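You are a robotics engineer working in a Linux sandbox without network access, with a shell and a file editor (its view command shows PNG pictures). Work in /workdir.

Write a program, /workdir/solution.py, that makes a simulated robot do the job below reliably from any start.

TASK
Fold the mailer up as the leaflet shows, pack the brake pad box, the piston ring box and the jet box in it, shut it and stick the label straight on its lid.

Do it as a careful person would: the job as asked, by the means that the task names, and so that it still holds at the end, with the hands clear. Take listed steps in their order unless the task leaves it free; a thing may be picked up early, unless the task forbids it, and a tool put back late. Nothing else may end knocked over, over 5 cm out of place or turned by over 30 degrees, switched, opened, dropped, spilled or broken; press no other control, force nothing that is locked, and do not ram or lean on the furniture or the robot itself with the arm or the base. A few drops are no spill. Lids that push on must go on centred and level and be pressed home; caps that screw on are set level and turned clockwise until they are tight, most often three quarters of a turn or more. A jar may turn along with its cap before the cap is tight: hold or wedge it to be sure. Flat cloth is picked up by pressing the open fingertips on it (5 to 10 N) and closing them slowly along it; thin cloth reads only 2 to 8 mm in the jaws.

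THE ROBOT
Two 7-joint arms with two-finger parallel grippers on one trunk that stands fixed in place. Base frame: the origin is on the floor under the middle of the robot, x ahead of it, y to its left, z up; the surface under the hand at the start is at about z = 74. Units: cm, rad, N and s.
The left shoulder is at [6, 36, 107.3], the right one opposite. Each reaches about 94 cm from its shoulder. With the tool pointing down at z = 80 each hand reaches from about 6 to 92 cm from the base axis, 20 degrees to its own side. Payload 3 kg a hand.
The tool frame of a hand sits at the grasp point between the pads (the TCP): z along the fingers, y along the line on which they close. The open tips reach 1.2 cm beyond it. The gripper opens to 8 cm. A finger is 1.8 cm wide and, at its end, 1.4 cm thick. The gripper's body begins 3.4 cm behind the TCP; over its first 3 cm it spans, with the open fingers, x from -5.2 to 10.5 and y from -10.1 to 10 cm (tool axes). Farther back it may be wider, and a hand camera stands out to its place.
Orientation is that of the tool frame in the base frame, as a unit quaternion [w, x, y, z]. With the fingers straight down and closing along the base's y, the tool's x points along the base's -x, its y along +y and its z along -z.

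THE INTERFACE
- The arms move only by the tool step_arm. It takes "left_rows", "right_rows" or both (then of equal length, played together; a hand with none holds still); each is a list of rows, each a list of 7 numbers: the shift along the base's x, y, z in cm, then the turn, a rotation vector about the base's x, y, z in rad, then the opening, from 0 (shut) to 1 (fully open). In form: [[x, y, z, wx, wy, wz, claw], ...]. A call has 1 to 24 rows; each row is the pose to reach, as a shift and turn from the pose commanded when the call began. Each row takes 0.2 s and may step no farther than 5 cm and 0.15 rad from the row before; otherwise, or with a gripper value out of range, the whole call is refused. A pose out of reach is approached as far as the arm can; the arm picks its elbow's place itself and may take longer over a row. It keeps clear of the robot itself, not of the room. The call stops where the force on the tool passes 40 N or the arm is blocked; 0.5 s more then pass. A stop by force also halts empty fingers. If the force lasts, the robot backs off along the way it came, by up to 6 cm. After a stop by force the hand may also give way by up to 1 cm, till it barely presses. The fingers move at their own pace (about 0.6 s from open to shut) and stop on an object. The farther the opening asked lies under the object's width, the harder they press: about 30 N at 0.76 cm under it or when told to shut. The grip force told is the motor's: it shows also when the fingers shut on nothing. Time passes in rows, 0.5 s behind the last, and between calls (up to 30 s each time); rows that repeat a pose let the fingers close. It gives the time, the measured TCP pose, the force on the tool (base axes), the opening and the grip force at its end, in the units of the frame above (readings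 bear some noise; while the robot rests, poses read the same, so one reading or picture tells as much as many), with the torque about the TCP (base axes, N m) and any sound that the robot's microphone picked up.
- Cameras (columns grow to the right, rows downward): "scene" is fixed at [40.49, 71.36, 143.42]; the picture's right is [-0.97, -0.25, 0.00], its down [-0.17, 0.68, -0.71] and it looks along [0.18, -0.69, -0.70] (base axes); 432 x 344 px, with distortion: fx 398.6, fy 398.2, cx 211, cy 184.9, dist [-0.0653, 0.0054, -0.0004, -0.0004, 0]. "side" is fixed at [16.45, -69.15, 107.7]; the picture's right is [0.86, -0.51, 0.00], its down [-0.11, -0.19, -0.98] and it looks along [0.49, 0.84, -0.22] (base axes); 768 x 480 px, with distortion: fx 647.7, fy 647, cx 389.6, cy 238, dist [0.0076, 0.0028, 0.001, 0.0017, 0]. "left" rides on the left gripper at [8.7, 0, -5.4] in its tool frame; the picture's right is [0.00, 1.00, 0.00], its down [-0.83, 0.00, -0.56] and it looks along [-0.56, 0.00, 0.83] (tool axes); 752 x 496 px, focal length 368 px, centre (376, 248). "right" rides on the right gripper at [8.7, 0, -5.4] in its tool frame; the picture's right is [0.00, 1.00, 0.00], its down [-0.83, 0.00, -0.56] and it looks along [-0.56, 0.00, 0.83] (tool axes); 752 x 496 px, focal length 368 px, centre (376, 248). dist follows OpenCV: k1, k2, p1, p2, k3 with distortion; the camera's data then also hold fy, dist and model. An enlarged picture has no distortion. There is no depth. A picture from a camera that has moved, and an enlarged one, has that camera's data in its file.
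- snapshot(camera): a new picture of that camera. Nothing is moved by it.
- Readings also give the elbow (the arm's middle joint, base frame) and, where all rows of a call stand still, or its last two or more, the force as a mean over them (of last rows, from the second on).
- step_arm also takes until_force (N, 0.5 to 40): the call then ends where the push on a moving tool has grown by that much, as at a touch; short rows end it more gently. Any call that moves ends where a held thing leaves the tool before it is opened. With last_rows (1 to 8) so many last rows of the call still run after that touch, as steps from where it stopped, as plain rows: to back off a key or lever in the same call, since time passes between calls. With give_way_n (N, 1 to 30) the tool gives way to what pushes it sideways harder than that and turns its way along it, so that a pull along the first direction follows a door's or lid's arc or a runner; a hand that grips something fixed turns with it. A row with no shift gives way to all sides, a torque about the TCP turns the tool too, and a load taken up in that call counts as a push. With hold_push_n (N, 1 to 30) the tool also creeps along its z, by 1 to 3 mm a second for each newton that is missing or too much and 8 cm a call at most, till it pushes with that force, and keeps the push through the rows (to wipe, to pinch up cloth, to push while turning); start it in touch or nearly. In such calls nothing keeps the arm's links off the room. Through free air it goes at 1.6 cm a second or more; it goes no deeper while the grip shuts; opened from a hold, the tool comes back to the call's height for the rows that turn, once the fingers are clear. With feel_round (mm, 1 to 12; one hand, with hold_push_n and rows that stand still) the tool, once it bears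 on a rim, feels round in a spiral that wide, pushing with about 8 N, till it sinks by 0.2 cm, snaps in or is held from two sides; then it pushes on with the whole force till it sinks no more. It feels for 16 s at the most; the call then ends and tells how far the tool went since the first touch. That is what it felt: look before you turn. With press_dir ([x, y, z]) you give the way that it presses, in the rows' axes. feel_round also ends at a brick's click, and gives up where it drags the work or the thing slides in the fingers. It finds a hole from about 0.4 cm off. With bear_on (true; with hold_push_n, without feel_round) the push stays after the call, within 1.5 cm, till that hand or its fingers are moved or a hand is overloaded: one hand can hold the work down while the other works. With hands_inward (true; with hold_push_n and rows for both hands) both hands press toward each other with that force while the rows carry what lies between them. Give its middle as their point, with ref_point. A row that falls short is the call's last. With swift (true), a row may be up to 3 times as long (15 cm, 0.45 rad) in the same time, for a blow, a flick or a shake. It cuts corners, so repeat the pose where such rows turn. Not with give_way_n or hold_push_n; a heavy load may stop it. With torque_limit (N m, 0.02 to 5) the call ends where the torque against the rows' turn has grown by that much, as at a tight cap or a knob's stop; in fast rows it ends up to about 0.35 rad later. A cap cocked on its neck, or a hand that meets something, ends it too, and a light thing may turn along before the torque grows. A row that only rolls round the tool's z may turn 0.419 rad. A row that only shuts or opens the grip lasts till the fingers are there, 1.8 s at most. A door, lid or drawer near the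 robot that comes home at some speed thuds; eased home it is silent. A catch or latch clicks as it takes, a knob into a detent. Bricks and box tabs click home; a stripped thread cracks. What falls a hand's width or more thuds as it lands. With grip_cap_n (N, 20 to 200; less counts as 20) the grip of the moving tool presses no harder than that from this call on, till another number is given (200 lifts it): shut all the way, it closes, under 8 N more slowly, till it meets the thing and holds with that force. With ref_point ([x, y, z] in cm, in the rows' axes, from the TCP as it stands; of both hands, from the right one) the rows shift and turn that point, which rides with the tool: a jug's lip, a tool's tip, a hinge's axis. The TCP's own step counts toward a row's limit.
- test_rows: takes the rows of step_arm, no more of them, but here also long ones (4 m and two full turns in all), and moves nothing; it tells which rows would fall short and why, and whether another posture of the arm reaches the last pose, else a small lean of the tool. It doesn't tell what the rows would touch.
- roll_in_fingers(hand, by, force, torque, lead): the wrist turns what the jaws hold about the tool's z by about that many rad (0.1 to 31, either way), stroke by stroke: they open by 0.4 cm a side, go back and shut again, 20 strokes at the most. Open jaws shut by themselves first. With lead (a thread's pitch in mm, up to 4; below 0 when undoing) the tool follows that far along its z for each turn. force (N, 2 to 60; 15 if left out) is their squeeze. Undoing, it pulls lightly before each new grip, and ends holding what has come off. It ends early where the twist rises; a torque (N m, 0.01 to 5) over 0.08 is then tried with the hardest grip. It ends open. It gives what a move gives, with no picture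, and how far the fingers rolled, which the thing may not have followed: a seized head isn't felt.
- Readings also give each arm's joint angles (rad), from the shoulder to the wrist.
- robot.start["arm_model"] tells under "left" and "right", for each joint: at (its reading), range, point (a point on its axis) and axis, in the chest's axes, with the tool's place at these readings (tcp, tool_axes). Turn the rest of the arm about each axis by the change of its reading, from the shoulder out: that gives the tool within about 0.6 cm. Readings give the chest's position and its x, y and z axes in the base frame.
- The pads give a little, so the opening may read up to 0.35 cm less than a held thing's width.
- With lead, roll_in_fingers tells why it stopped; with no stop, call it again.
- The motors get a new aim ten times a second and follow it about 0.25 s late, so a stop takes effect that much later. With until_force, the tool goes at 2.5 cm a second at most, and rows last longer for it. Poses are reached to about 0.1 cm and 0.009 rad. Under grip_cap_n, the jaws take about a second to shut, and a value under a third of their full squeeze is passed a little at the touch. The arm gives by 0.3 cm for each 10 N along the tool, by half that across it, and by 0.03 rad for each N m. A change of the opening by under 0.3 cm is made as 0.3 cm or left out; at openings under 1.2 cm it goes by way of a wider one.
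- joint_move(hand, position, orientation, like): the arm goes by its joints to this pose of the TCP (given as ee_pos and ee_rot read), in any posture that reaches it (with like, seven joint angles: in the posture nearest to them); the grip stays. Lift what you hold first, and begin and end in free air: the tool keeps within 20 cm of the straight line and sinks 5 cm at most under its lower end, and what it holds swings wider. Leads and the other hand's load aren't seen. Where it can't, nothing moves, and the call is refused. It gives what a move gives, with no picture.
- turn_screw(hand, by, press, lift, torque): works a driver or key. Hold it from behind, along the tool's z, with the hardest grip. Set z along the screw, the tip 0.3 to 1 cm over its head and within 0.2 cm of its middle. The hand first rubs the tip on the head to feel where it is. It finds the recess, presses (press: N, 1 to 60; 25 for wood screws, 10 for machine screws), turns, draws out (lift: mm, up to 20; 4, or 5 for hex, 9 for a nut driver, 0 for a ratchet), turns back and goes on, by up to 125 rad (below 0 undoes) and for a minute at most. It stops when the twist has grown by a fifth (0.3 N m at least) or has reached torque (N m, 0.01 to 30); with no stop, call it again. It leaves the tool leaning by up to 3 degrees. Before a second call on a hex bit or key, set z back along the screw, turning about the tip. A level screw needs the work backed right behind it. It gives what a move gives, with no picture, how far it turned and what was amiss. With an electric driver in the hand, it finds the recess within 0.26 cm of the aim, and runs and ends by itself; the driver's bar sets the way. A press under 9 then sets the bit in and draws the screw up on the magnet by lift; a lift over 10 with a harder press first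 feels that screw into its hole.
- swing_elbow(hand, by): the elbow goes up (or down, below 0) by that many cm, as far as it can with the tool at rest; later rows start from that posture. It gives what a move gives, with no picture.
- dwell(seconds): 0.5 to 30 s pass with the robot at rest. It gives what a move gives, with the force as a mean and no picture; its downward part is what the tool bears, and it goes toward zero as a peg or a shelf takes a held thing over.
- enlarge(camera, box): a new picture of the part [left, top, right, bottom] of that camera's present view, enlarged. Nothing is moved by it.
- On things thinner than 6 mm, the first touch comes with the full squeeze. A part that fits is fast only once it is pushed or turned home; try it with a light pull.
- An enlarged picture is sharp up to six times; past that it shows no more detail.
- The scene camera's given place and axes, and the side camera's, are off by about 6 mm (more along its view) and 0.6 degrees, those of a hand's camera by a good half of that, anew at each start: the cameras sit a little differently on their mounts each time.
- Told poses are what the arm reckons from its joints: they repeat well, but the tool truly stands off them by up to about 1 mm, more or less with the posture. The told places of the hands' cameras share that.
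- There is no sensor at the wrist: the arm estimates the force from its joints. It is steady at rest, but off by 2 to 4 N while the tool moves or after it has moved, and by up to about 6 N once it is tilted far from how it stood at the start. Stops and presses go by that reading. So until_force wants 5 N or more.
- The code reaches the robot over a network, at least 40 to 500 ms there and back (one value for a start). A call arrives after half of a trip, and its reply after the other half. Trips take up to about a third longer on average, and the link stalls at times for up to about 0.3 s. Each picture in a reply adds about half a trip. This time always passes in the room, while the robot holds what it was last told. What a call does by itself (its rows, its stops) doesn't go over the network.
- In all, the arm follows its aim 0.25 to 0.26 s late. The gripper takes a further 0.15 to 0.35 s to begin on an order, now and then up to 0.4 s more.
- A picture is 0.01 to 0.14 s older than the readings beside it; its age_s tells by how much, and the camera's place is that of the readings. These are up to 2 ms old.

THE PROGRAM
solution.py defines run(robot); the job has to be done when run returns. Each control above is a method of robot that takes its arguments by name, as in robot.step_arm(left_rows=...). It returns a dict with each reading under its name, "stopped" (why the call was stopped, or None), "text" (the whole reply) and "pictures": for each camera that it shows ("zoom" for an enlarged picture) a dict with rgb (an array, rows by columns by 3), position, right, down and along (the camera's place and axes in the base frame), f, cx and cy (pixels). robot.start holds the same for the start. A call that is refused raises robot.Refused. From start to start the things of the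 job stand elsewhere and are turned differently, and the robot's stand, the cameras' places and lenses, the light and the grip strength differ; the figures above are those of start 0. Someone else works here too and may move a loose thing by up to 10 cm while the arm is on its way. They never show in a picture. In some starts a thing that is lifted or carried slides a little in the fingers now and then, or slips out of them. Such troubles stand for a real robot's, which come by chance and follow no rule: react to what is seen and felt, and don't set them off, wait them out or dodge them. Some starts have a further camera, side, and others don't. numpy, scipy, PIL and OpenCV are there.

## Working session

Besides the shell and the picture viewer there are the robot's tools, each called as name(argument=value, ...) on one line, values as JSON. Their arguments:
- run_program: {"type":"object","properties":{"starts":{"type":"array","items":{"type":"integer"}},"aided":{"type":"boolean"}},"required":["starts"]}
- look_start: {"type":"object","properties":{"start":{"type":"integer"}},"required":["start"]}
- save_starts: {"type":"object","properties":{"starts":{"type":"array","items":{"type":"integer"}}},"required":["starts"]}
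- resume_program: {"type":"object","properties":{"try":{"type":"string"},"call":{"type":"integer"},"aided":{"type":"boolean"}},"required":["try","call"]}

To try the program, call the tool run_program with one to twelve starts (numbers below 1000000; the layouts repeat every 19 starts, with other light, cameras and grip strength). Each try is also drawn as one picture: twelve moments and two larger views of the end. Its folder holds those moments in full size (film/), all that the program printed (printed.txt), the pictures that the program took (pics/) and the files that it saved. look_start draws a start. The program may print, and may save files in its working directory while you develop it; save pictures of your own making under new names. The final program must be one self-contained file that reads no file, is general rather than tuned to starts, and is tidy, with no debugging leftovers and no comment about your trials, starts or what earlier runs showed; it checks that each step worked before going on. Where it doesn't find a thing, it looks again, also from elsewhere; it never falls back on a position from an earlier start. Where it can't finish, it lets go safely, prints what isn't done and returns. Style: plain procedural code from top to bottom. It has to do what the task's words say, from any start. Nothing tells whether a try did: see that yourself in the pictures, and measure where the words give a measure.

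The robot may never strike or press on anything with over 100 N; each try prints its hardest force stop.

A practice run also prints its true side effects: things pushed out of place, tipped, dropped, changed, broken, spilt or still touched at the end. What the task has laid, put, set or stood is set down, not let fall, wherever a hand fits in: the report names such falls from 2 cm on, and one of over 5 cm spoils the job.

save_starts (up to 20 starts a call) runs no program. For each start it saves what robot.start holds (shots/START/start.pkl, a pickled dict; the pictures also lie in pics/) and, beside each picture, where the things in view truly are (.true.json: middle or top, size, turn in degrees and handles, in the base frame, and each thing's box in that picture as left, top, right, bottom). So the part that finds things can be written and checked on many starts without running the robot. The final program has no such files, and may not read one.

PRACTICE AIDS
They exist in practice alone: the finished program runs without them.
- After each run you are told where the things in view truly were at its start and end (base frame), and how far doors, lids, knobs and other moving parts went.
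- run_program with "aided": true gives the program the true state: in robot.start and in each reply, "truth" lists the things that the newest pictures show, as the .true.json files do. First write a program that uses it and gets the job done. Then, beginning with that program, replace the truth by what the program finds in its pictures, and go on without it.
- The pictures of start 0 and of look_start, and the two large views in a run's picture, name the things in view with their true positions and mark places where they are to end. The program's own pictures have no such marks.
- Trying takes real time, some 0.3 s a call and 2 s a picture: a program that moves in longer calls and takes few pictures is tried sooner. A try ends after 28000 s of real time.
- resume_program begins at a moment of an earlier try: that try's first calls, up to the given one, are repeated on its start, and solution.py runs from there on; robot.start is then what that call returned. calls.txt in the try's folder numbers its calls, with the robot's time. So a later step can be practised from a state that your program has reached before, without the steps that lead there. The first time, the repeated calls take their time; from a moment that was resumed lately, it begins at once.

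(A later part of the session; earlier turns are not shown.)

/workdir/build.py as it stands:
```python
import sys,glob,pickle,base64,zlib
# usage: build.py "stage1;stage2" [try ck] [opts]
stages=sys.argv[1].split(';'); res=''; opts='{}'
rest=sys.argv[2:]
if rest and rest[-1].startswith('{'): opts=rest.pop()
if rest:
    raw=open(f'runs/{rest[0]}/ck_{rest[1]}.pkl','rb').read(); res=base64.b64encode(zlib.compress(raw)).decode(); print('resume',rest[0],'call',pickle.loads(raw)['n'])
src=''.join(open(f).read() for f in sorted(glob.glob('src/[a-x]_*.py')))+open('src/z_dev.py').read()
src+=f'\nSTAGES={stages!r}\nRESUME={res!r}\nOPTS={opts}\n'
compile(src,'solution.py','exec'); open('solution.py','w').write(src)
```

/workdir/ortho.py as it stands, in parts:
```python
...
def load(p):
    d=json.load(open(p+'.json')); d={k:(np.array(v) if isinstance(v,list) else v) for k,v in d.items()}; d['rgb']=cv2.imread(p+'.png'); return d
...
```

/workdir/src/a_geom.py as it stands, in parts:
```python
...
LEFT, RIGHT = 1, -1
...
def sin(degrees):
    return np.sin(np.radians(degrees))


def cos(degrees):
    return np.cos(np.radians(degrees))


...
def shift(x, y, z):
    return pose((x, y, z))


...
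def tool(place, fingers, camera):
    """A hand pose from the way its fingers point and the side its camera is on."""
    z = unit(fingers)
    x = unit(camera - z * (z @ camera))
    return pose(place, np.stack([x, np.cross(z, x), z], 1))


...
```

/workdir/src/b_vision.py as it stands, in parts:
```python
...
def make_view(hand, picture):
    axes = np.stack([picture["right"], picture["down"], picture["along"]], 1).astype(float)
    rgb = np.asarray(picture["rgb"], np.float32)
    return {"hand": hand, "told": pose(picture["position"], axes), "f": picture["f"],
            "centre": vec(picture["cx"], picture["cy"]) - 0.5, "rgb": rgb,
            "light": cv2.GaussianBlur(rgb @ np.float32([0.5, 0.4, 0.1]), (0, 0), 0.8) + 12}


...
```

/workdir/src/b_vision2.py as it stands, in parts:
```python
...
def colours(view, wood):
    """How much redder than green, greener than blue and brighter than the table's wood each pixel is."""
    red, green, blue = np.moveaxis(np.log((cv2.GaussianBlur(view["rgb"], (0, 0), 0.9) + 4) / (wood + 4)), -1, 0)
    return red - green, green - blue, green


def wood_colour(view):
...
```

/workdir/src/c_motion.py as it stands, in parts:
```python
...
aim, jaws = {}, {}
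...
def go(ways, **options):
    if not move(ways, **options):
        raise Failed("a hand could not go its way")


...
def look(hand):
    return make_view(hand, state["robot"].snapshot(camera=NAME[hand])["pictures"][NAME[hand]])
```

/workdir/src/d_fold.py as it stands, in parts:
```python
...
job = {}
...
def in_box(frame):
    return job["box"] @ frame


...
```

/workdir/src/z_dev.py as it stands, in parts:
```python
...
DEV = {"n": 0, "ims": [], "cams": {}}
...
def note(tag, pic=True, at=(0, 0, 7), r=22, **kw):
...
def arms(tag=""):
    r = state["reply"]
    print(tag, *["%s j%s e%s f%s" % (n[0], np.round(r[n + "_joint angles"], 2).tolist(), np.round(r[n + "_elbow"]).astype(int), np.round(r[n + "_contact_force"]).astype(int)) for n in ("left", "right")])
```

```bash
cd /workdir && cat src/d_fold.py src/z_dev.py src/x_exp.py
```

```text
# ---------------------------------------------------------------- finding the blank

job = {}


def survey():
    """Look over the table from three pairs of places, find the blank and calibrate the cameras on it."""
    level = 74.0
    views = []
    for place, fingers, camera in (((50, 21, 44), (sin(20), 0, -cos(20)), (-1, 0, 0)),
                                   ((44, 17, 32), -Z, Y), ((55, 19, 34), -Z, (1, 0.4, 0))):
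        go({hand: (tool(vec(*place) * (1, hand, 1) + level * Z, vec(*fingers), vec(*camera) * (1, hand, 1)), 8)
            for hand in (LEFT, RIGHT)})
        views += [look(LEFT), look(RIGHT)]
    frame, _ = search_outline(views[2:], BLANK_OUTLINE, level, ((0, 110), (-60, 60)), 0.4, range(-44, 45, 2))
    job["box"], share = calibrate(views, frame)
    job["edge"], _ = find_table_edge(views, job["box"])
    job["survey"] = views
    go({hand: tool((44, 24 * hand, level + 30), -Z, hand * Y) for hand in (LEFT, RIGHT)})


def in_box(frame):
    return job["box"] @ frame


def leave(hand, way):
    """Draw a hand off what it pressed on, and take up its measured place again."""
    go({hand: shift(*way) @ aim[hand]})
    aim[hand] = measured(hand)


def press_down(hand, target, depth):
    """Come down on a place until the fingers touch, then go on by depth."""
    go({hand: shift(0, 0, 0.9) @ target})
    aim[hand] = measured(hand)
    if move({hand: shift(0, 0, -0.6) @ target}, step=0.15, until_force=5):
        raise Failed("the fingers touched nothing")
    go({hand: shift(0, 0, -depth) @ aim[hand]})


def overhang(point):
    return -apply(inverse(job["edge"]) @ job["box"], point)[0]


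def view_pose(hand):
    return in_box(tool((0, 17 * hand, 27), -Z, hand * Y))


def drag_to_edge():
    """Pull the blank forward until its front wall stands out over the table's edge; the hand stays on it."""
    first = job["first"] = LEFT if yaw_of(inverse(job["edge"]) @ job["box"]) > 0 else RIGHT
    pin = -first
    spot = tool((0.8, 12.0 * pin, CARD + 1.4), (-sin(28), 0, -cos(28)), -X)
    go({pin: [shift(0, 0, 22) @ in_box(spot), shift(0, 0, 4) @ in_box(spot)], first: view_pose(first)})
    press_down(pin, in_box(spot), 0.55)
    for _ in range(7):
        job["box"], share = fit_flat([look(first)], job["box"], BLANK_OUTLINE)
        missing = 2.8 - overhang((-13.2, 7.5 * first, 0))
        note("drag", pic=False, missing=missing, share=share)
        if missing < 0.3:
            return
        way = -min(missing, 4) * job["edge"][:3, 0]
        go({pin: shift(*(1.2 * way)) @ aim[pin]}, step=0.6)
        job["box"] = shift(*(0.9 * way)) @ job["box"]
    raise Failed("the blank did not slide to the table's edge")


def front_grip(hand, depth=3.0, gap=0.0, tilt=0.0):
    """The hand on the flat front wall, in the blank's frame; tilt lifts it off that plane about the wall's edge."""
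    edge = vec(-13.2, 7.2 * hand, CARD / 2)
    grip = turn(Z, -10 * hand, edge) @ tool(edge + (depth - TIP) * X + gap * Z, X, hand * Y)
    return turn(Y, tilt, edge) @ grip


def take_front_wall():
    hand = job["first"]

    def fork(angle, depth, width):
        frame = panel_pose("front", {"front": angle}) @ front_grip(hand, depth, width / 2 - CARD / 2, 60 - angle)
        return in_box(frame), width

    under = fork(0, 1.9, 8)[0]
    before = shift(*(-1.8 * job["box"][:3, 0])) @ under
    go({hand: [shift(0, 0, 16) @ before, shift(0, 0, 4) @ before]})
    go({hand: [before, shift(0, 0, -0.3) @ under]}, step=1.0)
    note("under")
    go({hand: [fork(a, 1.9 + max(0, a - 25) / 20, 8) for a in range(0, 46, 5)]}, step=1.0)
    note("forked")
    go({hand: [fork(45, 2.9, w) for w in (7, 6, 5, 4, 3, 2, 2)] + [fork(a, 3.0, 2) for a in (50, 55, 60)]}, step=1.0)
    go({hand: [(in_box(panel_pose("front", {"front": 60}) @ front_grip(hand)), 1.3)] * 2})
    set_jaws(hand, 0)
    note("pinched")
    go({hand: [in_box(panel_pose("front", {"front": a}) @ front_grip(hand)) for a in range(65, 91, 5)]})
    note("up")


def flipped(hand, angle, lean):
    """The hand on the front wall while the base stands on the back crease at this angle."""
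    hinge = vec(HALF_DEPTH, 0, CARD / 2 + 0.15 * min(1, angle / 30))
    return in_box(turn(Y, angle, hinge) @ panel_pose("front", {"front": lean - angle}) @ front_grip(hand))


def crease_back_wall():
    hand = job["first"]
    pin = -hand
    leave(pin, (2, 0, 9))
    go({pin: (in_box(tool((6, 22 * pin, 22), -Z, -X)), 0)})
    inside = max(4.0, 37 - job["edge"][0, 3]) - HALF_DEPTH
    local = inverse(job["edge"]) @ job["box"]
    pulled = job["box"] @ shift((inside - local[0, 3]) / local[0, 0], 0, 0)
    go({hand: flipped(hand, 10, 90)})
    for job["box"] in (pulled, pulled @ turn(Z, -yaw_of(local))):
        go({hand: flipped(hand, 10, 90)}, step=1.5, spin=0.06)
    spot = in_box(tool((28.3, 5.5 * pin, CARD + TIP + 0.2), (-sin(15), 0, -cos(15)), -X))
    go({pin: [in_box(tool((22, 13 * pin, 14), -Z, -X)), shift(0, 0, 4) @ spot]})
    press_down(pin, spot, 0.55)
    go({hand: [flipped(hand, a, 90 + a / 14) for a in range(16, 137, 8)]})
    note("flipped")
    wait(20)
    go({hand: [flipped(hand, a, 90 + a / 14) for a in range(130, 79, -10)]})
    leave(pin, (0, 0, 2))
    go({pin: [in_box(tool((25, 12 * pin, 8), -Z, -X)), in_box(tool((10, 32 * pin, 25), -Z, -X))]})
    go({hand: [flipped(hand, a, 90 + a / 14) for a in range(72, 7, -8)]})
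    job["box"] = job["edge"] @ shift(HALF_DEPTH + 1.2, apply(inverse(job["edge"]), job["box"][:3, 3])[1], 0)
    go({hand: [flipped(hand, 8, 90), flipped(hand, 0, 90)]}, step=1.5)
    go({hand: [in_box(panel_pose("front", {"front": a}) @ front_grip(hand)) for a in (80, 70, 60, 52)]})
    set_jaws(hand, 3)
    go({hand: aim[hand] @ shift(0, 0, -6)})
    go({h: (view_pose(h), 8) for h in (LEFT, RIGHT)})
    job["box"], share = fit_flat([look(LEFT), look(RIGHT)], job["box"], side_outline(LEFT, RIGHT))
    note("down", share=share)


def pin_side_wall(hand):
    spot = in_box(tool((0.7, 19.6 * hand, CARD + TIP), -Z, hand * Y))
    go({hand: [(shift(0, 0, 14) @ spot, 7), shift(0, 0, 3) @ spot]})
    press_down(hand, spot, 0.85)


def front_push(hand, angle):
    """The hand, shut, behind the front wall at this angle."""
    tip = apply(panel_pose("front", {"front": angle}), (-HALF_DEPTH - 5.3, -2 * hand, 0))
    return in_box(tool(tip, (sin(30), 0, -cos(30)), hand * Y) @ shift(0, -hand * FINGER, -TIP))


def set_front_wall(hand):
    before = shift(*(-3 * job["box"][:3, 0])) @ front_push(hand, 32)
    go({hand: [(shift(0, 0, 14) @ before, 0), before]})
    go({hand: [front_push(hand, a) for a in range(32, 141, 6)]}, step=1.0)
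    go({hand: [front_push(hand, a) for a in range(142, 159, 2)]}, step=0.3, slack=2.5)
    wait(28)
    note("stop", pic=False)
    go({hand: [front_push(hand, a) for a in range(155, 69, -5)]}, step=0.8)
    leave(hand, (0, 0, 6))
    note("set", pic=False)


def ear_fork(hand, angle):
    """The hand astride the front ear from above, with the ear at this angle."""
    crease = vec(-HALF_DEPTH - 0.2, EAR_Y * hand, 0)
    return in_box(turn(Z, -hand * angle, crease) @ tool(crease + (0, 4.0 * hand, 3.3 + TIP), -Z, -hand * Y))


def front_ear_way(hand):
    """Poses and jaw widths that lead one finger round the front ear's crease while the other backs the wall."""
    way = []
    for angle in range(30, 161, 10):
        x = -HALF_DEPTH + 3.8 * sin(angle) - 0.15 * cos(angle) - 2.0 * np.clip((100 - angle) / 50, 0, 1)
        y = EAR_Y + 3.8 * cos(angle) + 0.15 * sin(angle) + 0.9
        backing = -HALF_DEPTH - 0.15 - 1.3 * np.clip((150 - angle) / 30, 0, 1)
        width = max(3.0 if angle < 130 else 1.3, x - backing)
        way.append((tool((x - width / 2, y * hand, 3.3 + TIP), -Z, hand * Y), width))
    return way + [(tool((-HALF_DEPTH + 0.15, 6.8 * hand, 3.3 + TIP), -Z, hand * Y), 1.3)]


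def fold_front_ear(hand):
    astride = shift(*(-0.9 * job["box"][:3, 0])) @ ear_fork(hand, 0)
    go({hand: [(shift(0, 0, 9) @ astride, 5), astride]})
    go({hand: [(ear_fork(hand, 0), 1.0)] * 3})
    go({hand: [ear_fork(hand, a) for a in range(10, 141, 10)]})
    wait(3)
    go({hand: [ear_fork(hand, a) for a in range(130, 79, -10)]})
    go({hand: shift(0, 0, 5.5) @ aim[hand]})
    way = [(in_box(p), width) for p, width in front_ear_way(hand)]
    go({hand: [(shift(0, 0, 5.5) @ way[0][0], way[0][1]), way[0]]})
    go({hand: way[:8]}, step=0.6)
    go({hand: way[8:]}, step=0.3)
    set_jaws(hand, 0)
    note("ear squeezed", pic=False)
    wait(2)
    go({hand: way[-1:-10:-1]}, step=0.4)
    go({hand: shift(*(2 * hand * job["box"][:3, 1])) @ aim[hand]})
    leave(hand, (0, 0, 9))
    note("ear set")


def from_side(hand, x, y, pitch=24):
    """A hand that comes in from its side as low as it can, with the middle between its fingertips over this place."""
    height = CARD + 0.45 + 5.17 * cos(pitch) - 5.7 * sin(pitch)
    return tool((x, y * hand, height), (0, -hand * cos(pitch), -sin(pitch)), Z) @ shift(0, 0, -TIP)


def back_ear_way(hand):
    way = [(from_side(hand, x, y, 36), width) for x, y, width in ((6.3, 16.4, 7), (6.3, 14.2, 7), (4.3, 14.2, 7), (4.0, 14.2, 6))]
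    for angle in range(0, 126, 5):
        width = max(0.0, 5.2 - angle / 14)
        x = HALF_DEPTH - 4.2 * sin(angle) + 0.15 * cos(angle) - FINGER * np.clip((angle - 75) / 40, 0, 1)
        y = EAR_Y + 4.2 * cos(angle) + 0.15 * sin(angle) + 0.5
        way.append((from_side(hand, x - width / 2, y, np.interp(angle, (45, 100), (36, 24))), width))
    return way


def back_hold(hand):
    return from_side(hand, HALF_DEPTH - 0.15, 7.4)


def back_squeeze_way(hand):
    wide, middle = 5.5, 6.6
    astride = from_side(hand, middle, 7.4)
    return [(in_box(from_side(hand, middle, 15.5)), wide), (in_box(astride), wide)] + [
        (in_box(between(astride, back_hold(hand), k / 8)), wide + (1.3 - wide) * k / 8) for k in range(1, 9)]


def fold_back_ear(hand):
    way = [(in_box(p), width) for p, width in back_ear_way(hand)]
    above = shift(*(4 * hand * job["box"][:3, 1] + 14 * Z)) @ way[0][0]
    go({hand: [(in_box(tool((-2, 24 * hand, 18), -Z, hand * Y)), 7), above, shift(0, 0, 3) @ way[0][0]]})
    go({hand: way[:2]}, step=1.0)
    go({hand: way[2:]}, step=0.6)
    note("pushed", pic=False)
    wait(3)
    way = back_squeeze_way(hand)
    go({hand: [in_box(from_side(hand, 2, 11)), in_box(from_side(hand, 2, 15.5))] + way[:1] * 3}, step=1.0)
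    go({hand: way[1:]}, step=0.6)
    set_jaws(hand, 0)
    note("squeezed")


def release_back_wall(hand):
    way = back_squeeze_way(hand)[::-1]
    go({hand: way}, step=0.8)
    go({hand: shift(*(4 * hand * job["box"][:3, 1] + 14 * Z)) @ aim[hand]})
    aim[hand] = measured(hand)
    note("released")


def fold_ears():
    pin_side_wall(LEFT)
    set_front_wall(RIGHT)
    fold_front_ear(RIGHT)
    fold_back_ear(RIGHT)
    release_back_wall(RIGHT)
    go({RIGHT: in_box(tool((-2, -24, 18), -Z, -Y))})
    pin_side_wall(RIGHT)
    leave(LEFT, (0, 0, 14))
    fold_front_ear(LEFT)
    fold_back_ear(LEFT)
    leave(RIGHT, (0, 0, 14))


def side_point(hand, outer, roll, along, inner):
    """A point on the outside of a side wall, measured from its top, with the outer wall and the roll at these angles."""
    first = np.interp(roll, (0, 100, 180), (0, 68, 90))
    folds = {("outer", hand): outer, ("top", hand): first, ("inner", hand): roll - first}
    if inner:
        return apply(panel_pose(("inner", hand), folds), (0, (17.61 + along) * hand, 0))
    return apply(panel_pose(("outer", hand), folds), (0, (16.92 - along) * hand, 0))


def leaning(hand, lean, tip, width, inner=False):
    """A hand that leans out to its side with its jaws across the side wall.

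    tip is the end of the outer finger's pad, or with inner the far edge of the inner fingertip.
    """
    across = width / 2 + FINGER if inner else -width / 2
    return in_box(tool(tip - 0.3 * X, (0, -hand * sin(lean), -cos(lean)), -X) @ shift(0, hand * across, -TIP)), width


def raise_side_wall(hand):
    """Tip the box with the other hand, get a finger under the side wall, stand it up and begin the roll."""
    go({hand: (view_pose(hand), 8)})
    job["box"], share = fit_flat([look(hand)], job["box"], side_outline(hand))
    note("fit", pic=False, share=share)
    level = aim[-hand]
    tipped = in_box(turn(X, 6 * hand, vec(0, -14.7 * hand, 0))) @ inverse(job["box"]) @ level
    under = leaning(hand, 45, vec(0, 22.9 * hand, 1.7), 8)[0]
    outside = shift(*(2.5 * hand * job["box"][:3, 1])) @ under
    go({hand: [shift(0, 0, 14) @ outside, shift(0, 0, 3) @ outside]})
    go({-hand: tipped}, spin=0.03)
    go({hand: [outside, under]}, step=0.8)
    way = []
    for outer in range(12, 91, 6):
        sunk = np.interp(outer, (12, 40, 90), (2.0, 2.8, 3.3))
        edge = side_point(hand, outer, outer / 9, 6.84, True)
        slant = min(45, 90 - outer * 10 / 9)
        way.append(leaning(hand, 45, edge - sunk * vec(0, hand * sin(slant), cos(slant)), 8))
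    go({hand: way[:1], -hand: level}, step=0.5, spin=0.03)
    go({hand: way[1:]}, step=0.8)
    bend = [leaning(hand, 45, side_point(hand, 90, roll, 3.3, True), 8) for roll in range(15, 41, 5)]
    go({hand: bend}, step=0.4)
    wait(8)
    go({hand: bend[::-1] + way[:4:-1]})
    clear = aim[hand] @ shift(0, 0, -5)
    go({hand: [clear] + [(clear @ shift(0, 4 * hand, 0), 0)] * 4})


def roll_pose(hand, roll):
    """The hand with one fingertip on the outer wall and one on the inner."""
    low = side_point(hand, 90, roll, np.interp(roll, (60, 100, 170), (1.2, 2.8, 3.5)), False)
    high = side_point(hand, 90, roll, np.interp(roll, (60, 100, 170), (2.2, 3.0, 3.5)), True)
    span = high - low
    return leaning(hand, np.degrees(np.arctan2(span[2], -hand * span[1])), low, np.linalg.norm(span))


def roll_side_wall(hand):
    def push(outer, roll, width):
        return leaning(hand, 45, side_point(hand, outer, roll, 3.5, True), width, inner=True)

    go({hand: push(32, 20, 0)})
    go({hand: [push(outer, 20, 0) for outer in range(35, 91, 5)] + [push(90, roll, 0) for roll in (26, 32, 38)]}, step=0.6)
    go({hand: [push(90, 38, width) for width in (1.5, 1.5, 2, 2.5, 3, 3.5, 4, 4.5, 4.5, 4.5)]})
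    note("opened", pic=False)
    go({hand: [roll_pose(hand, roll) for roll in range(60, 141, 5)]}, step=0.4, spin=0.05)
    note("140")
    lock_side_wall(hand)


def astride_wall(hand, lean, reach):
    """The hand astride a rolled wall, its inner fingertip this far inside the wall's outer face."""
    off = 2.4 * sin(max(0, -lean))
    return leaning(hand, lean, vec(0.3, (HALF_WIDTH + CARD / 2 + off) * hand, 3.4), reach + off)


def lock_side_wall(hand):
    """Close on the wall with the inner finger rising, so that the tabs ride over the base, and press them home."""
    state["sounds"] = ""
    go({hand: [astride_wall(hand, 5, 3.2), astride_wall(hand, -10, 2.9)]}, step=0.3, spin=0.04)
    note("-10", pic=False)
    closing = ((-10, 2.4), (-7.7, 1.9), (-5, 1.5), (0, 0.98))
    go({hand: [astride_wall(hand, *stop) for stop in closing for _ in range(3)]}, spin=0.04)
    note("closed", pic=False)
    go({hand: shift(0, 0, -0.95) @ aim[hand]}, step=0.12, slack=2)
    note("pressed")
    go({hand: shift(0, 0, 0.6) @ aim[hand]})


def let_go_of_wall(hand):
    go({hand: [(None, 1.5), (None, 3.5), (None, 3.5)]})
    go({hand: shift(0, 0, 9) @ aim[hand]})
    aim[hand] = measured(hand)
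    note("off")


def hold_front_wall(hand):
    grip = in_box(tool((-HALF_DEPTH - 0.1, 7.0 * hand, 5.4), -Z, hand * Y))
    go({hand: [(shift(0, 0, 8) @ grip, 4), grip]})
    go({hand: [(None, 1.3)] * 3})
    set_jaws(hand, 0)
    note("held")


# ---------------------------------------------------------------- dev only
import pickle, base64, zlib, traceback
np.set_printoptions(precision=1, suppress=True, linewidth=200)
DEV = {"n": 0, "ims": [], "cams": {}}
ABBR = {"front wall": "F", "back wall": "B", "lid": "lid", "tuck flap": "flap"}
for _s in ("left", "right"):
    for _k, _v in (("front ear", "fe"), ("back ear", "be"), ("outer wall", "o"), ("wall top", "t"), ("inner wall", "i"), ("lid wing", "w")):
        ABBR[_s + " " + _k] = _s[0].upper() + _v


class Counter:
    def __init__(self, robot): self.r = robot; self.Refused = robot.Refused; self.start = robot.start
    def __getattr__(self, name):
        def call(**kw):
            out = getattr(self.r, name)(**kw); DEV["n"] += 1
            if name == "step_arm":
                lines = [l for l in out["text"].split("\n") if l and not l.startswith(("clock", "left_", "right_", "chest", "left joints", "right joints", "truth"))]
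                t = " ".join(lines)
                if (out["stopped"] and "until_force" not in kw) or any(w in t for w in ("short", "sound", "heard", "click", "thud")):
                    print("  #%d" % DEV["n"], (out["stopped"] or "")[:100], t[:260])
            return out
        return call


def note(tag, pic=True, at=(0, 0, 7), r=22, **kw):
    if not DEV.get("notes", True): return
    robot = state["robot"]; name = DEV.get("cam", "side")
    c = DEV["cams"].get(name) or DEV["cams"]["scene"]; name = name if name in DEV["cams"] else "scene"
    p = apply(job["box"], at) - c["position"]; z = p @ c["along"]
    u = vec(c["cx"] + c["f"] * (p @ c["right"]) / z, c["cy"] + c["f"] * (p @ c["down"]) / z); s = r * c["f"] / z
    H, W = c["size"]; b = [max(0, u[0] - s), max(0, u[1] - s * .68), min(W, u[0] + s), min(H, u[1] + s * .68)]
    o = robot.enlarge(camera=name, box=[int(x) for x in b]); tr = o.get("truth", []); DEV["truth"] = {t["name"]: t for t in tr}
    txt = " ".join("%s=%.0f" % (ABBR.get(t["name"][7:], t["name"]), t["now"]) for t in sorted(tr, key=lambda t: t["name"]) if abs(t.get("now", 0)) > 1.5)
    m = DEV["truth"].get("mailer")
    if m: txt += " M=%s" % np.array([*apply(inverse(job["box"]), m["centre"]), wrap(m["yaw"] + 90 - yaw_of(job["box"]), 180), m["tilt"]])
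    print("[%d] %s: %s | L%s %.2f R%s %.2f" % (DEV["n"], tag, txt, np.round(force(LEFT)).astype(int), opening(LEFT), np.round(force(RIGHT)).astype(int), opening(RIGHT)),
          *["%s=%s" % (k, np.round(v, 2)) for k, v in kw.items()])
    save_ck(str(DEV["n"]))
    if pic:
        im = cv2.resize(np.ascontiguousarray(o["pictures"]["zoom"]["rgb"][:, :, ::-1]), (440, 300), interpolation=cv2.INTER_AREA)
        cv2.putText(im, "%d %s" % (DEV["n"], tag), (4, 16), 0, 0.55, (0, 255, 255), 1, cv2.LINE_AA)
        DEV["ims"].append(im); k = (len(DEV["ims"]) - 1) // 9; I = DEV["ims"][k * 9:]; I = I + [I[0] * 0] * (-len(I) % 3)
        cv2.imwrite("m%d.jpg" % k, np.vstack([np.hstack(I[i:i + 3]) for i in range(0, len(I), 3)]))


def run(robot):
    if RESUME:
        ck = pickle.loads(zlib.decompress(base64.b64decode(RESUME)))
        DEV.update(n=ck["n"], cams=ck["cams"]); begin(Counter(robot))
        job.update(ck["job"]); mount.update(ck["mount"]); aim.update(ck["aim"]); jaws.update(ck["jaws"])
    else:
        for k in ("side", "scene"):
            p = robot.start["pictures"].get(k)
            if p: DEV["cams"][k] = {**{q: np.array(p[q], float) for q in ("position", "right", "down", "along", "f", "cx", "cy")}, "size": p["rgb"].shape[:2]}
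        begin(Counter(robot))
    DEV.update(OPTS)
    for name in STAGES:
        try: eval(name if "(" in name else name + "()")
        except Failed as e:
            print("FAILED in", name, e, [f.lineno for f in traceback.extract_tb(e.__traceback__)][2:]); DEV["notes"] = True; note("failed"); return
        save_ck("".join(ch for ch in name if ch.isalnum() or ch in "_-"))


def save_ck(name):
    pickle.dump(dict(n=DEV["n"], cams=DEV["cams"], job={k: v for k, v in job.items() if k != "survey"}, mount=mount, aim=aim, jaws=jaws), open("ck_%s.pkl" % name, "wb"))


def arms(tag=""):
    r = state["reply"]
    print(tag, *["%s j%s e%s f%s" % (n[0], np.round(r[n + "_joint angles"], 2).tolist(), np.round(r[n + "_elbow"]).astype(int), np.round(r[n + "_contact_force"]).astype(int)) for n in ("left", "right")])


def peek(hand, at, r, name):
    v = look(hand); u = project(v, apply(job["box"], at)); d = np.linalg.norm(apply(job["box"], at) - v["told"][:3, 3]); s = r * v["f"] / d
    o = state["robot"].enlarge(camera=NAME[hand], box=[int(max(0, u[0] - s)), int(max(0, u[1] - s * .66)), int(min(752, u[0] + s)), int(min(496, u[1] + s * .66))])
    cv2.imwrite(name + ".jpg", np.hstack([cv2.resize(v["rgb"][:, :, ::-1].astype(np.uint8), (752, 496)), cv2.resize(np.ascontiguousarray(o["pictures"]["zoom"]["rgb"][:, :, ::-1]), (752, 496))]))


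def rest_of_roll(hand):
    go({hand: [roll_pose(hand, roll) for roll in range(60, 141, 5)]}, step=0.4, spin=0.05)
    note("140")
    lock_side_wall(hand)
```

```bash
cd /workdir && ls runs/041_start0 runs/041_start0/* | head -60; tail -20 runs/041_start0/printed.txt; cat t_pack.py; cat t_shift.py
```

```text
runs/041_start0/calls.txt
runs/041_start0/ck_169.pkl
runs/041_start0/ck_171.pkl
runs/041_start0/ck_174.pkl
runs/041_start0/ck_176.pkl
runs/041_start0/ck_180.pkl
runs/041_start0/ck_184.pkl
runs/041_start0/ck_187.pkl
runs/041_start0/ck_191.pkl
runs/041_start0/ck_206.pkl
runs/041_start0/ck_208.pkl
runs/041_start0/ck_210.pkl
runs/041_start0/ck_213.pkl
runs/041_start0/ck_215.pkl
runs/041_start0/ck_219.pkl
runs/041_start0/ck_hold_front_wallRIGHT.pkl
runs/041_start0/ck_let_go_of_wallLEFT.pkl
runs/041_start0/ck_let_go_of_wallRIGHT.pkl
runs/041_start0/ck_raise_side_wallLEFT.pkl
runs/041_start0/ck_release_back_wallLEFT.pkl
runs/041_start0/ck_rest_of_rollRIGHT.pkl
runs/041_start0/ck_roll_side_wallLEFT.pkl
runs/041_start0/film.png
runs/041_start0/m0.jpg
runs/041_start0/printed.txt
runs/041_start0/solution.py

runs/041_start0:
calls.txt
ck_169.pkl
ck_171.pkl
ck_174.pkl
ck_176.pkl
ck_180.pkl
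ck_184.pkl
ck_187.pkl
ck_191.pkl
ck_206.pkl
ck_208.pkl
ck_210.pkl
ck_213.pkl
ck_215.pkl
ck_219.pkl
ck_hold_front_wallRIGHT.pkl
ck_let_go_of_wallLEFT.pkl
ck_let_go_of_wallRIGHT.pkl
ck_raise_side_wallLEFT.pkl
ck_release_back_wallLEFT.pkl
ck_rest_of_rollRIGHT.pkl
ck_roll_side_wallLEFT.pkl
film
film.png
m0.jpg
pics
printed.txt
solution.py

runs/041_start0/film:
00_393s.png
01_393s.png
[169] 140: B=88 Lbe=172 Lfe=99 Lw=-7 Rbe=90 Rfe=91 Ri=43 Ro=89 Rt=96 M=[0.2 0.  0.2 0.1 0. ] | L[ 0  2 -2] 0.49 R[ 2 -1  3] 3.02
[171] -10: B=88 Lbe=172 Lfe=99 Lw=-7 Rbe=90 Rfe=90 Ri=57 Ro=89 Rt=98 M=[ 0.2 -0.1  0.2  0.1  0. ] | L[ 0  0 -2] 0.49 R[1 2 2] 3.35
  #172 stopped in row 16 (right hand): the held thing left the tool; the commanded pose is now the measured stopped in row 16 (right hand): the held thing left the tool; the commanded pose is now the measured one
  #173  heard: click, click
[174] closed: B=88 Lbe=172 Lfe=99 Lw=-7 Rbe=90 Rfe=90 Ri=100 Ro=90 Rt=80 M=[ 0.2 -0.1  0.2  0.1  0. ] | L[ 1  0 -1] 0.49 R[ 1 -1  1] 0.97
[176] pressed: B=88 Lbe=172 Lfe=99 Lw=-7 Rbe=90 Rfe=90 Ri=99 Ro=90 Rt=81 M=[ 0.2 -0.1  0.2  0.1  0. ] | L[ 1  1 -2] 0.49 R[ 1 -4 10] 0.97
[180] off: B=89 Lbe=172 Lfe=99 Lw=-7 Rfe=90 Ri=98 Ro=90 Rt=81 M=[ 0.1 -0.1  0.2  0.1  0. ] | L[ 0  0 -1] 0.49 R[ 3 -1  0] 3.46
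[184] held: B=89 F=90 Lbe=172 Lfe=99 Lw=-7 Rfe=90 Ri=98 Ro=90 Rt=81 M=[ 0.  -0.1  0.2  0.1  0. ] | L[-2  0 -1] 0.49 R[3 2 0] 0.29
[187] released: B=88 F=90 Lfe=99 Rbe=90 Rfe=90 Ri=98 Ro=90 Rt=81 M=[-0.1 -0.2  0.2  0.1  0. ] | L[ 0  0 -3] 5.45 R[2 0 3] 0.29
[191] fit: B=88 F=90 Lfe=99 Rbe=90 Rfe=90 Ri=98 Ro=90 Rt=81 M=[ 0.1 -0.7  0.2  0.5  0. ] | L[ 1 -1 -3] 7.96 R[1 1 1] 0.29 share=0.88
[206] opened: F=90 Lbe=103 Lfe=100 Li=10 Lo=91 Lt=16 Rfe=90 Ri=98 Ro=90 Rt=81 M=[ 0.2 -0.7  0.1  0.5  0. ] | L[0 0 3] 4.50 R[ 2 -2  1] 0.29
[208] 140: F=90 Lbe=93 Lfe=94 Li=45 Lo=90 Lt=99 Rfe=90 Ri=98 Ro=90 Rt=81 M=[ 0.2 -0.6  0.2  0.5  0. ] | L[-2 -2  2] 3.20 R[ 3  4 -1] 0.29
[210] -10: F=90 Lbe=92 Lfe=92 Li=62 Lo=90 Lt=99 Rfe=90 Ri=98 Ro=90 Rt=81 M=[ 0.1 -0.6  0.2  0.5  0. ] | L[ 0 -3  4] 3.22 R[2 5 0] 0.29
  #211 stopped in row 15 (left hand): the held thing left the tool; the commanded pose is now the measured  stopped in row 15 (left hand): the held thing left the tool; the commanded pose is now the measured one
  #212  heard: click, click
[213] closed: F=90 Lbe=90 Lfe=90 Li=100 Lo=90 Lt=80 Rfe=90 Ri=98 Ro=90 Rt=81 M=[ 0.2 -0.2  0.2  0.5  0. ] | L[-2 -2 -1] 1.01 R[ 2  3 -1] 0.29
[215] pressed: F=90 Lbe=90 Lfe=90 Li=100 Lo=90 Lt=81 Rfe=90 Ri=98 Ro=90 Rt=81 M=[ 0.1 -0.2  0.2  1.5  0. ] | L[-2 -1  9] 0.97 R[ 2  3 -1] 0.29
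[219] off: F=90 Li=98 Lo=90 Lt=81 Rbe=90 Rfe=90 Ri=98 Ro=90 Rt=81 M=[ 0.1 -0.3  0.2  0.5  0. ] | L[ 0  1 -2] 3.53 R[1 0 0] 0.29
import pickle
exec(''.join(open('src/'+f).read() for f in ('a_geom.py','b_vision.py','b_vision2.py','d_fold.py','e_pack.py')))
np.set_printoptions(precision=1,suppress=True,linewidth=170)
L=pickle.load(open('lay.pkl','rb')); SH={1:3,3:8,6:4,10:7,11:7,12:8,13:6,18:6}
for s in range(19):
    d=L[s]; e=min((25.6,30.7,35.6,40.6),key=lambda k:abs(k-d['edge'])); job['edge']=shift(e,0,74); job['box']=shift(e+7.33,d['M'][1,3]+SH.get(s,0),74)
    B={n:upright(*d['T'][n]['centre'][:2],74,d['T'][n]['yaw']+(90 if 'brake' in n else 0)) for n in CARTONS}
    v=make_view(LEFT,pickle.load(open(f'shots/{s}/start.pkl','rb'))['pictures']['left']); lf=leaflet_points(v,B); out=[]
    while B:
        G={n:best_grip(n,B,lf) for n in B}; n=max(G,key=lambda n:G[n][0]); g=carton_grip(n,G[n][1])
        out.append('%s %.1f roll%4.0f at %s'%(n[:3],G[n][0],np.degrees(attitude(g)[2]),g[:2,3].round().astype(int))); B.pop(n)
    print(s,'foot %.1f left %.0f'%(lf[:,0].min()-e,lf[:,1].max()) if len(lf) else 'noleaf',' | '.join(out))
import pickle
exec(open('chk.py').read()); exec(open('src/b_vision.py').read()+open('src/b_vision2.py').read()+open('src/d_fold.py').read())
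L=pickle.load(open('lay.pkl','rb')); job['box']=np.eye(4)
def hp(g):
    B=boxes(g); B.pop('wrist'); P=np.vstack([bpts(b,1.2) for bs in B.values() for b in bs])
    return np.vstack([P,[(r*cos(a),r*sin(a),z) for z in np.arange(-30,-10,1.) for r in [4.6 if z>-17 else 5.6] for a in range(0,360,15)]])
def yawed(H,a): return turn(Z,a,apply(H,(0,0,TIP)))@H
ways=back_ear_way(RIGHT)[::3]+back_squeeze_way(RIGHT)[::3]+[(from_side(RIGHT,2,15.5),0),(shift(0,-2,7)@back_squeeze_way(RIGHT)[0][0],5)]
sets=[ways,[(yawed(H,-np.interp(-H[1,3],(9,15),(0,18))),g) for H,g in ways],back_squeeze_way(RIGHT)[1::4]]
PS=[np.vstack([apply(H,hp(g)) for H,g in w]) for w in sets]; PS=[P[P[:,2]<11] for P in PS]
for s in (1,3,6,9,10,11,12,13,15,18):
    d=L[s]; e=min((25.6,30.7,35.6,40.6),key=lambda k:abs(k-d['edge'])); T=d['T']['label']; F=upright(*T['centre'][:2],0,T['yaw']+90); y0=d['M'][1,3]
    out=[]
    for P in PS:
      cl=[]
      for sh in range(0,9,2):
        Q=apply(inverse(F)@shift(e+7.33,y0+sh,0),P); cl.append(min(bdist(Q,(-1.85,9.95,-6,6,0,7.5)),bdist(Q,(-4.25,4.25,-3,3,7.4,7.6))))
      out.append(np.array(cl))
    print(s,'lab',(F[:2,3]-(e,y0)),*out)
```

View /workdir/start0/pics/000_scene.png

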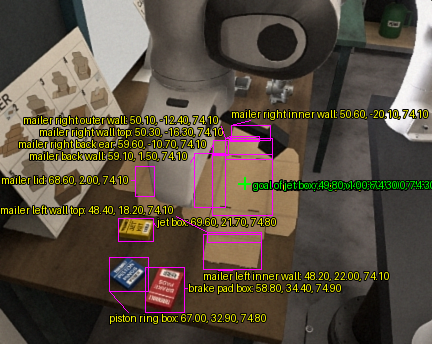

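View /workdir/runs/041_start0/m0.jpg

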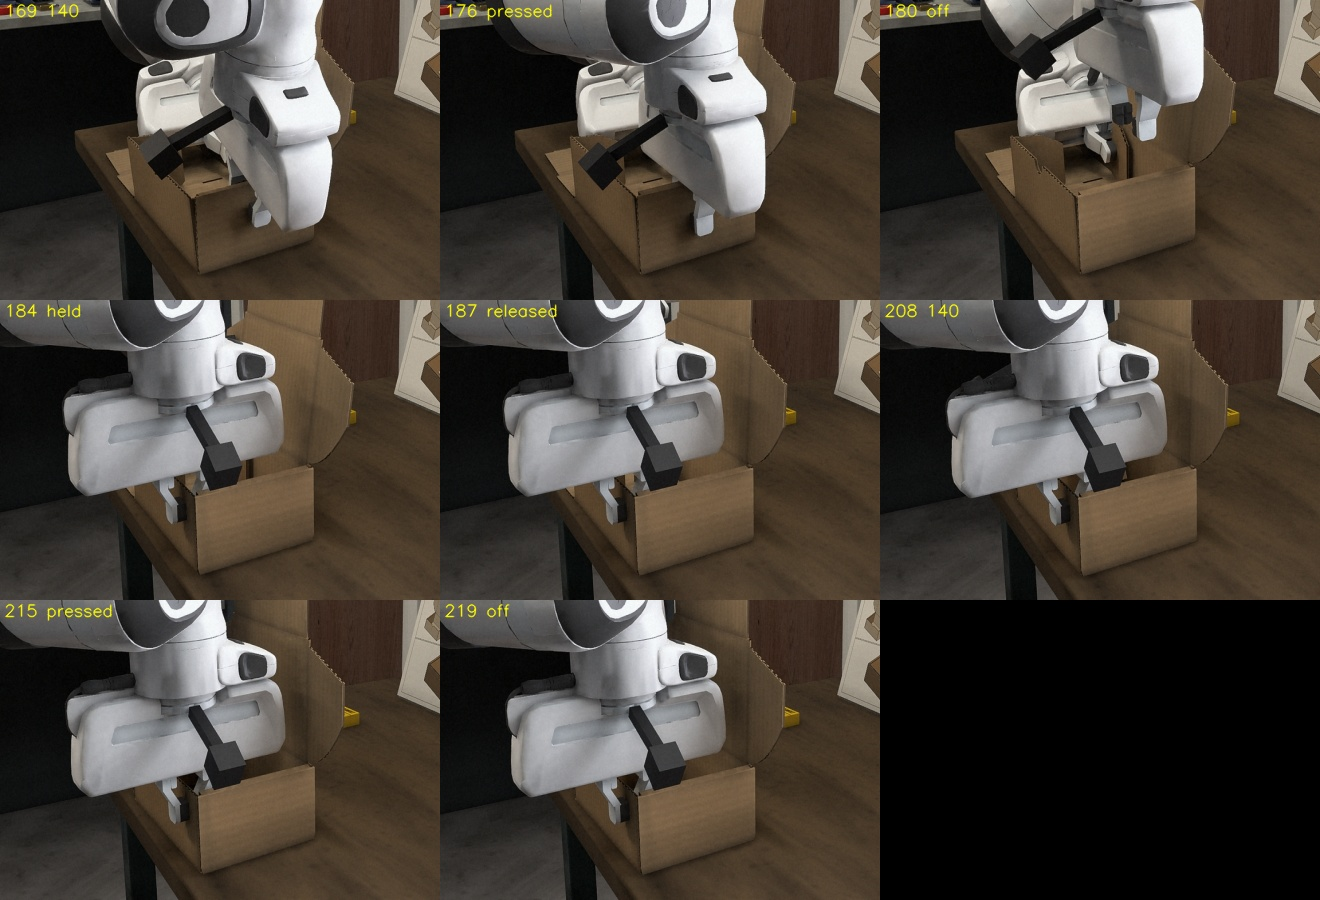

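```bash
cd /workdir && cat chk.py; python3 - <<'E'
import pickle,numpy as np
np.set_printoptions(precision=1,suppress=True,linewidth=170)
L=pickle.load(open('lay.pkl','rb'))
for s in range(19):
    d=L[s]; T=d['T']; e=min((25.6,30.7,35.6,40.6),key=lambda k:abs(k-d['edge']))
    print(s,e,'M',d['M'][:2,3],*[ '%s(%.0f,%.0f,%.0f)'%(n[:3],*T[n]['centre'][:2],T[n]['yaw']) for n in T if 'mailer' not in n and 'goal' not in n])
E
```

```text
# offline clearance checker (dev only)
import sys
exec(open('src/a_geom.py').read())
np.set_printoptions(precision=1,suppress=True,linewidth=170)
POLY={'base':[(-6.13,-9.85),(6.13,-9.85),(6.13,9.85),(-6.13,9.85)],'front':[(-13.2,-9.5),(-6.13,-9.5),(-6.13,9.5),(-13.2,9.5)],
'back':[(13.24,-9.5),(6.13,-9.5),(6.13,9.5),(13.24,9.5)],'lid':[(13.24,-8.67),(25.23,-8.67),(25.23,8.67),(13.24,8.67)],
'flap':[(25.23,-8.2),(30.3,-8.2),(31.7,-6.8),(31.7,6.8),(30.3,8.2),(25.23,8.2)]}
for s in (1,-1):
    e=[(13.03,9.5),(12.83,12.6),(11.43,15.15),(6.4,15.15),(6.4,9.5)]
    POLY['front ear',s]=[(-x,s*y) for x,y in e]; POLY['back ear',s]=[(x,s*y) for x,y in e]
    POLY['wing',s]=[(x,s*y) for x,y in [(24.6,8.67),(22.5,14.8),(18.5,14.8),(16.4,13.3),(14.8,11.8),(13.9,10.5),(13.5,8.67)]]
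    POLY['outer',s]=[(-6.28,s*9.85),(6.28,s*9.85),(6.28,s*16.92),(-6.28,s*16.92)]
    POLY['top',s]=[(-5.9,s*17.61),(5.9,s*17.61),(5.9,s*16.92),(-5.9,s*16.92)]
    POLY['inner',s]=[(-5.9,s*17.61),(5.9,s*17.61),(5.6,s*24.35),(-5.6,s*24.35)]
def fill(P):
    P=np.array(P,np.float32); g=np.stack(np.meshgrid(np.arange(P[:,0].min(),P[:,0].max(),.4),np.arange(P[:,1].min(),P[:,1].max(),.4)),-1).reshape(-1,2)
    g=[p for p in g if cv2.pointPolygonTest(P,tuple(map(float,p)),False)>0]
    e=[a+(b-a)*t for a,b in zip(P,np.roll(P,-1,0)) for t in np.linspace(0,1,int(np.linalg.norm(b-a)/.25)+2)]
    q=np.array(g+e); return np.c_[q,np.full(len(q),.15)]
PTS={k:fill(v) for k,v in POLY.items()}
def boxes(g):
    B={'body':[(-2.1,2.1,-10.1,10.1,-5,-3.4),(-2.7,2.7,-10.1,10.1,-7,-5),(-3.2,3.2,-10.1,10.1,-10,-7)],'cam':[(7,10.5,-2.2,2.2,-7.4,-3.6),(3,8,-1.2,1.2,-9.5,-6)],'bbox':[(-5.2,-2,-1.7,1.7,-8.5,-4.5)],
       'wrist':[(-4.6,4.6,-4.6,4.6,-17,-10),(-6,6,-6,6,-28,-17)]}
    B['f+']=[(-.9,.9,g/2,g/2+1.4,-1.2,1.2),(-1,1,g/2+.2,g/2+2.4,-3.4,-1.2)]; B['f-']=[(a,b,-d,-c,e,f) for a,b,c,d,e,f in B['f+']]
    return B
def bdist(P,b):
    b=np.array(b).reshape(3,2); q=np.abs(P-b.mean(1))-(b[:,1]-b[:,0])/2
    return (np.linalg.norm(np.maximum(q,0),axis=1)+np.minimum(q.max(1),0)).min()
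def bpts(b,n=1.0):
    ax=[np.linspace(b[2*i],b[2*i+1],int((b[2*i+1]-b[2*i])/n)+2) for i in range(3)]
    return np.stack(np.meshgrid(*ax),-1).reshape(-1,3)
def short(k): return k if isinstance(k,str) else ('L' if k[1]>0 else 'R')+k[0].replace(' ','')
def check(H,g,folds,M=np.eye(4),other=None,lim=0.8,table=-99):
    out={}; Hi=inverse(H)
    for part,bs in boxes(g).items():
        for k,P in PTS.items():
            Q=apply(Hi@M@panel_pose(k,folds),P); d=min(bdist(Q,b) for b in bs)-.15
            if d<lim: out[part+'/'+short(k)]=d
        W=apply(H,np.vstack([bpts(b) for b in bs])); W=W[W[:,0]>table]
        if len(W) and W[:,2].min()<lim+.5: out[part+'/table']=W[:,2].min()
    if other is not None:
        W=apply(Hi@other[0],np.vstack([bpts(b) for bs in boxes(other[1]).values() for b in bs]))
        out['hands']=min(bdist(W,b) for bs in boxes(g).values() for b in bs)
    return ' '.join('%s=%.1f'%kv for kv in out.items())
0 35.6 M [49.4  1. ] bra(59,34,-2) pis(67,33,-112) jet(70,22,-85) lab(71,-24,-107) lab(75,-25,-107)
1 35.6 M [ 47.1 -10.3] bra(66,18,38) pis(81,20,-135) jet(66,6,-105) lab(64,-39,-89) lab(68,-39,-89) was(58,-56,-90)
2 30.7 M [42.6  0.1] bra(62,26,-91) pis(72,25,-158) jet(70,16,-112) lab(64,-30,-84) lab(68,-29,-84)
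3 35.6 M [ 48.6 -11.9] bra(55,19,-107) pis(74,15,80) jet(64,17,9) lab(61,-41,-61) lab(64,-39,-61)
4 30.7 M [45.8  4.1] bra(60,34,-105) pis(72,24,62) jet(59,24,-101) lab(64,-22,-92) lab(68,-22,-92) gre(64,-40,-90)
5 35.6 M [46.9 -9.7] bra(68,14,109) pis(78,12,150) jet(52,19,-130) lab(73,-38,-90) lab(77,-38,-90)
6 30.7 M [48.4  0.9] bra(62,23,179) pis(72,20,33) jet(76,30,-9) lab(60,-23,-120) lab(63,-25,-120)
7 40.6 M [51.   3.2] bra(71,26,83) pis(84,28,-4) jet(72,19,-95) lab(73,-25,-99) lab(77,-25,-99)
8 35.6 M [45.6 -2.4] bra(71,18,-85) pis(79,5,106) jet(85,19,-116) lab(68,-33,-121)
9 25.6 M [36.4 14.7] bra(55,31,-80) pis(70,35,149) jet(70,25,162) lab(53,-18,-111) lab(57,-20,-111)
10 30.7 M [43.2 -5.6] bra(59,22,0) pis(76,19,-114) jet(67,15,-96) lab(58,-30,-100) lab(62,-31,-100)
11 25.6 M [41.  7.] bra(53,37,31) pis(64,40,86) jet(67,30,60) lab(54,-21,-75) lab(58,-20,-75)
12 30.7 M [48.9 -6.3] bra(52,29,95) pis(70,26,37) jet(60,17,-85) lab(60,-26,-115) lab(64,-28,-115)
13 30.7 M [44.4 -2. ] bra(62,22,-104) pis(74,13,131) jet(66,14,-81) lab(59,-31,-75) lab(63,-30,-75)
14 35.6 M [50.  -6.6] bra(65,22,-59) pis(79,12,110) jet(78,24,-19) lab(74,-33,-108) lab(78,-34,-108)
15 30.7 M [43.2  6.8] bra(60,23,-96) pis(71,23,-87) jet(82,29,73) lab(60,-26,-76) lab(64,-25,-76)
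16 25.6 M [40.5 -6.9] bra(57,17,71) pis(69,14,147) jet(60,8,-85) lab(56,-38,-70) lab(60,-36,-70)
17 25.6 M [41.1 -2.2] bra(53,29,-86) pis(68,19,-25) jet(53,22,-87) lab(59,-26,-108) lab(63,-27,-108)
18 25.6 M [36.3 -1.9] bra(53,22,-3) pis(66,22,-139) jet(60,13,-101) lab(52,-29,-112) lab(56,-30,-112)
```

```bash
cd /workdir && cat >> src/x_exp.py <<'E'


def save_view(v, name):
    pickle.dump(dict(view=v, mount=dict(mount), box=job["box"], truth=DEV.get("truth")), open(name + ".pkl", "wb"))
    cv2.imwrite(name + ".jpg", v["rgb"][:, :, ::-1].astype(np.uint8))


def box_views():
    go({RIGHT: [(None, 1.5), (None, 4), (None, 4)]})
    go({RIGHT: [shift(0, 0, 9) @ aim[RIGHT], (in_box(tool((-2, -24, 24), -Z, -Y)), 8)], LEFT: (in_box(tool((-2, 24, 24), -Z, Y)), 8)})
    note("free")
    save_view(look(LEFT), "bv0"); save_view(look(RIGHT), "bv1")
    go({LEFT: in_box(tool((2, 22, 40), -Z, -X)), RIGHT: in_box(tool((2, -26, 40), -Z, -X))})
    save_view(look(LEFT), "bv2"); save_view(look(RIGHT), "bv3")
    go({LEFT: in_box(tool((-6, 2, 24), -Z, -X))})
    save_view(look(LEFT), "bv4")
    go({LEFT: in_box(tool((-4, 2, 30), (-sin(15), 0, -cos(15)), -X))})
    save_view(look(LEFT), "bv5")
    arms()
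E
python3 build.py "box_views" 041_start0 let_go_of_wallLEFT
cat > t_leaf3.py <<'E'
import pickle
exec(''.join(open('src/'+f).read() for f in ('a_geom.py','b_vision.py','b_vision2.py')))
ims=[]
for s in range(19):
    v=make_view(LEFT,pickle.load(open(f'shots/{s}/start.pkl','rb'))['pictures']['left'])
    r,g,b=colours(v,wood_colour(v)); im=v['rgb'][:330].copy(); m=((r+g<-0.2)&(b>0.6))[:330]
    im[m]=im[m]*0.5+(0,127,0)
    ims.append(cv2.resize(im[:,:,::-1].astype(np.uint8),(376,165),interpolation=cv2.INTER_AREA))
ims.append(ims[0]*0)
cv2.imwrite('v/leaf.jpg',np.vstack([np.hstack(ims[i:i+4]) for i in range(0,20,4)]))
E
python3 t_leaf3.py
```

```text
resume 041_start0 call 219
```

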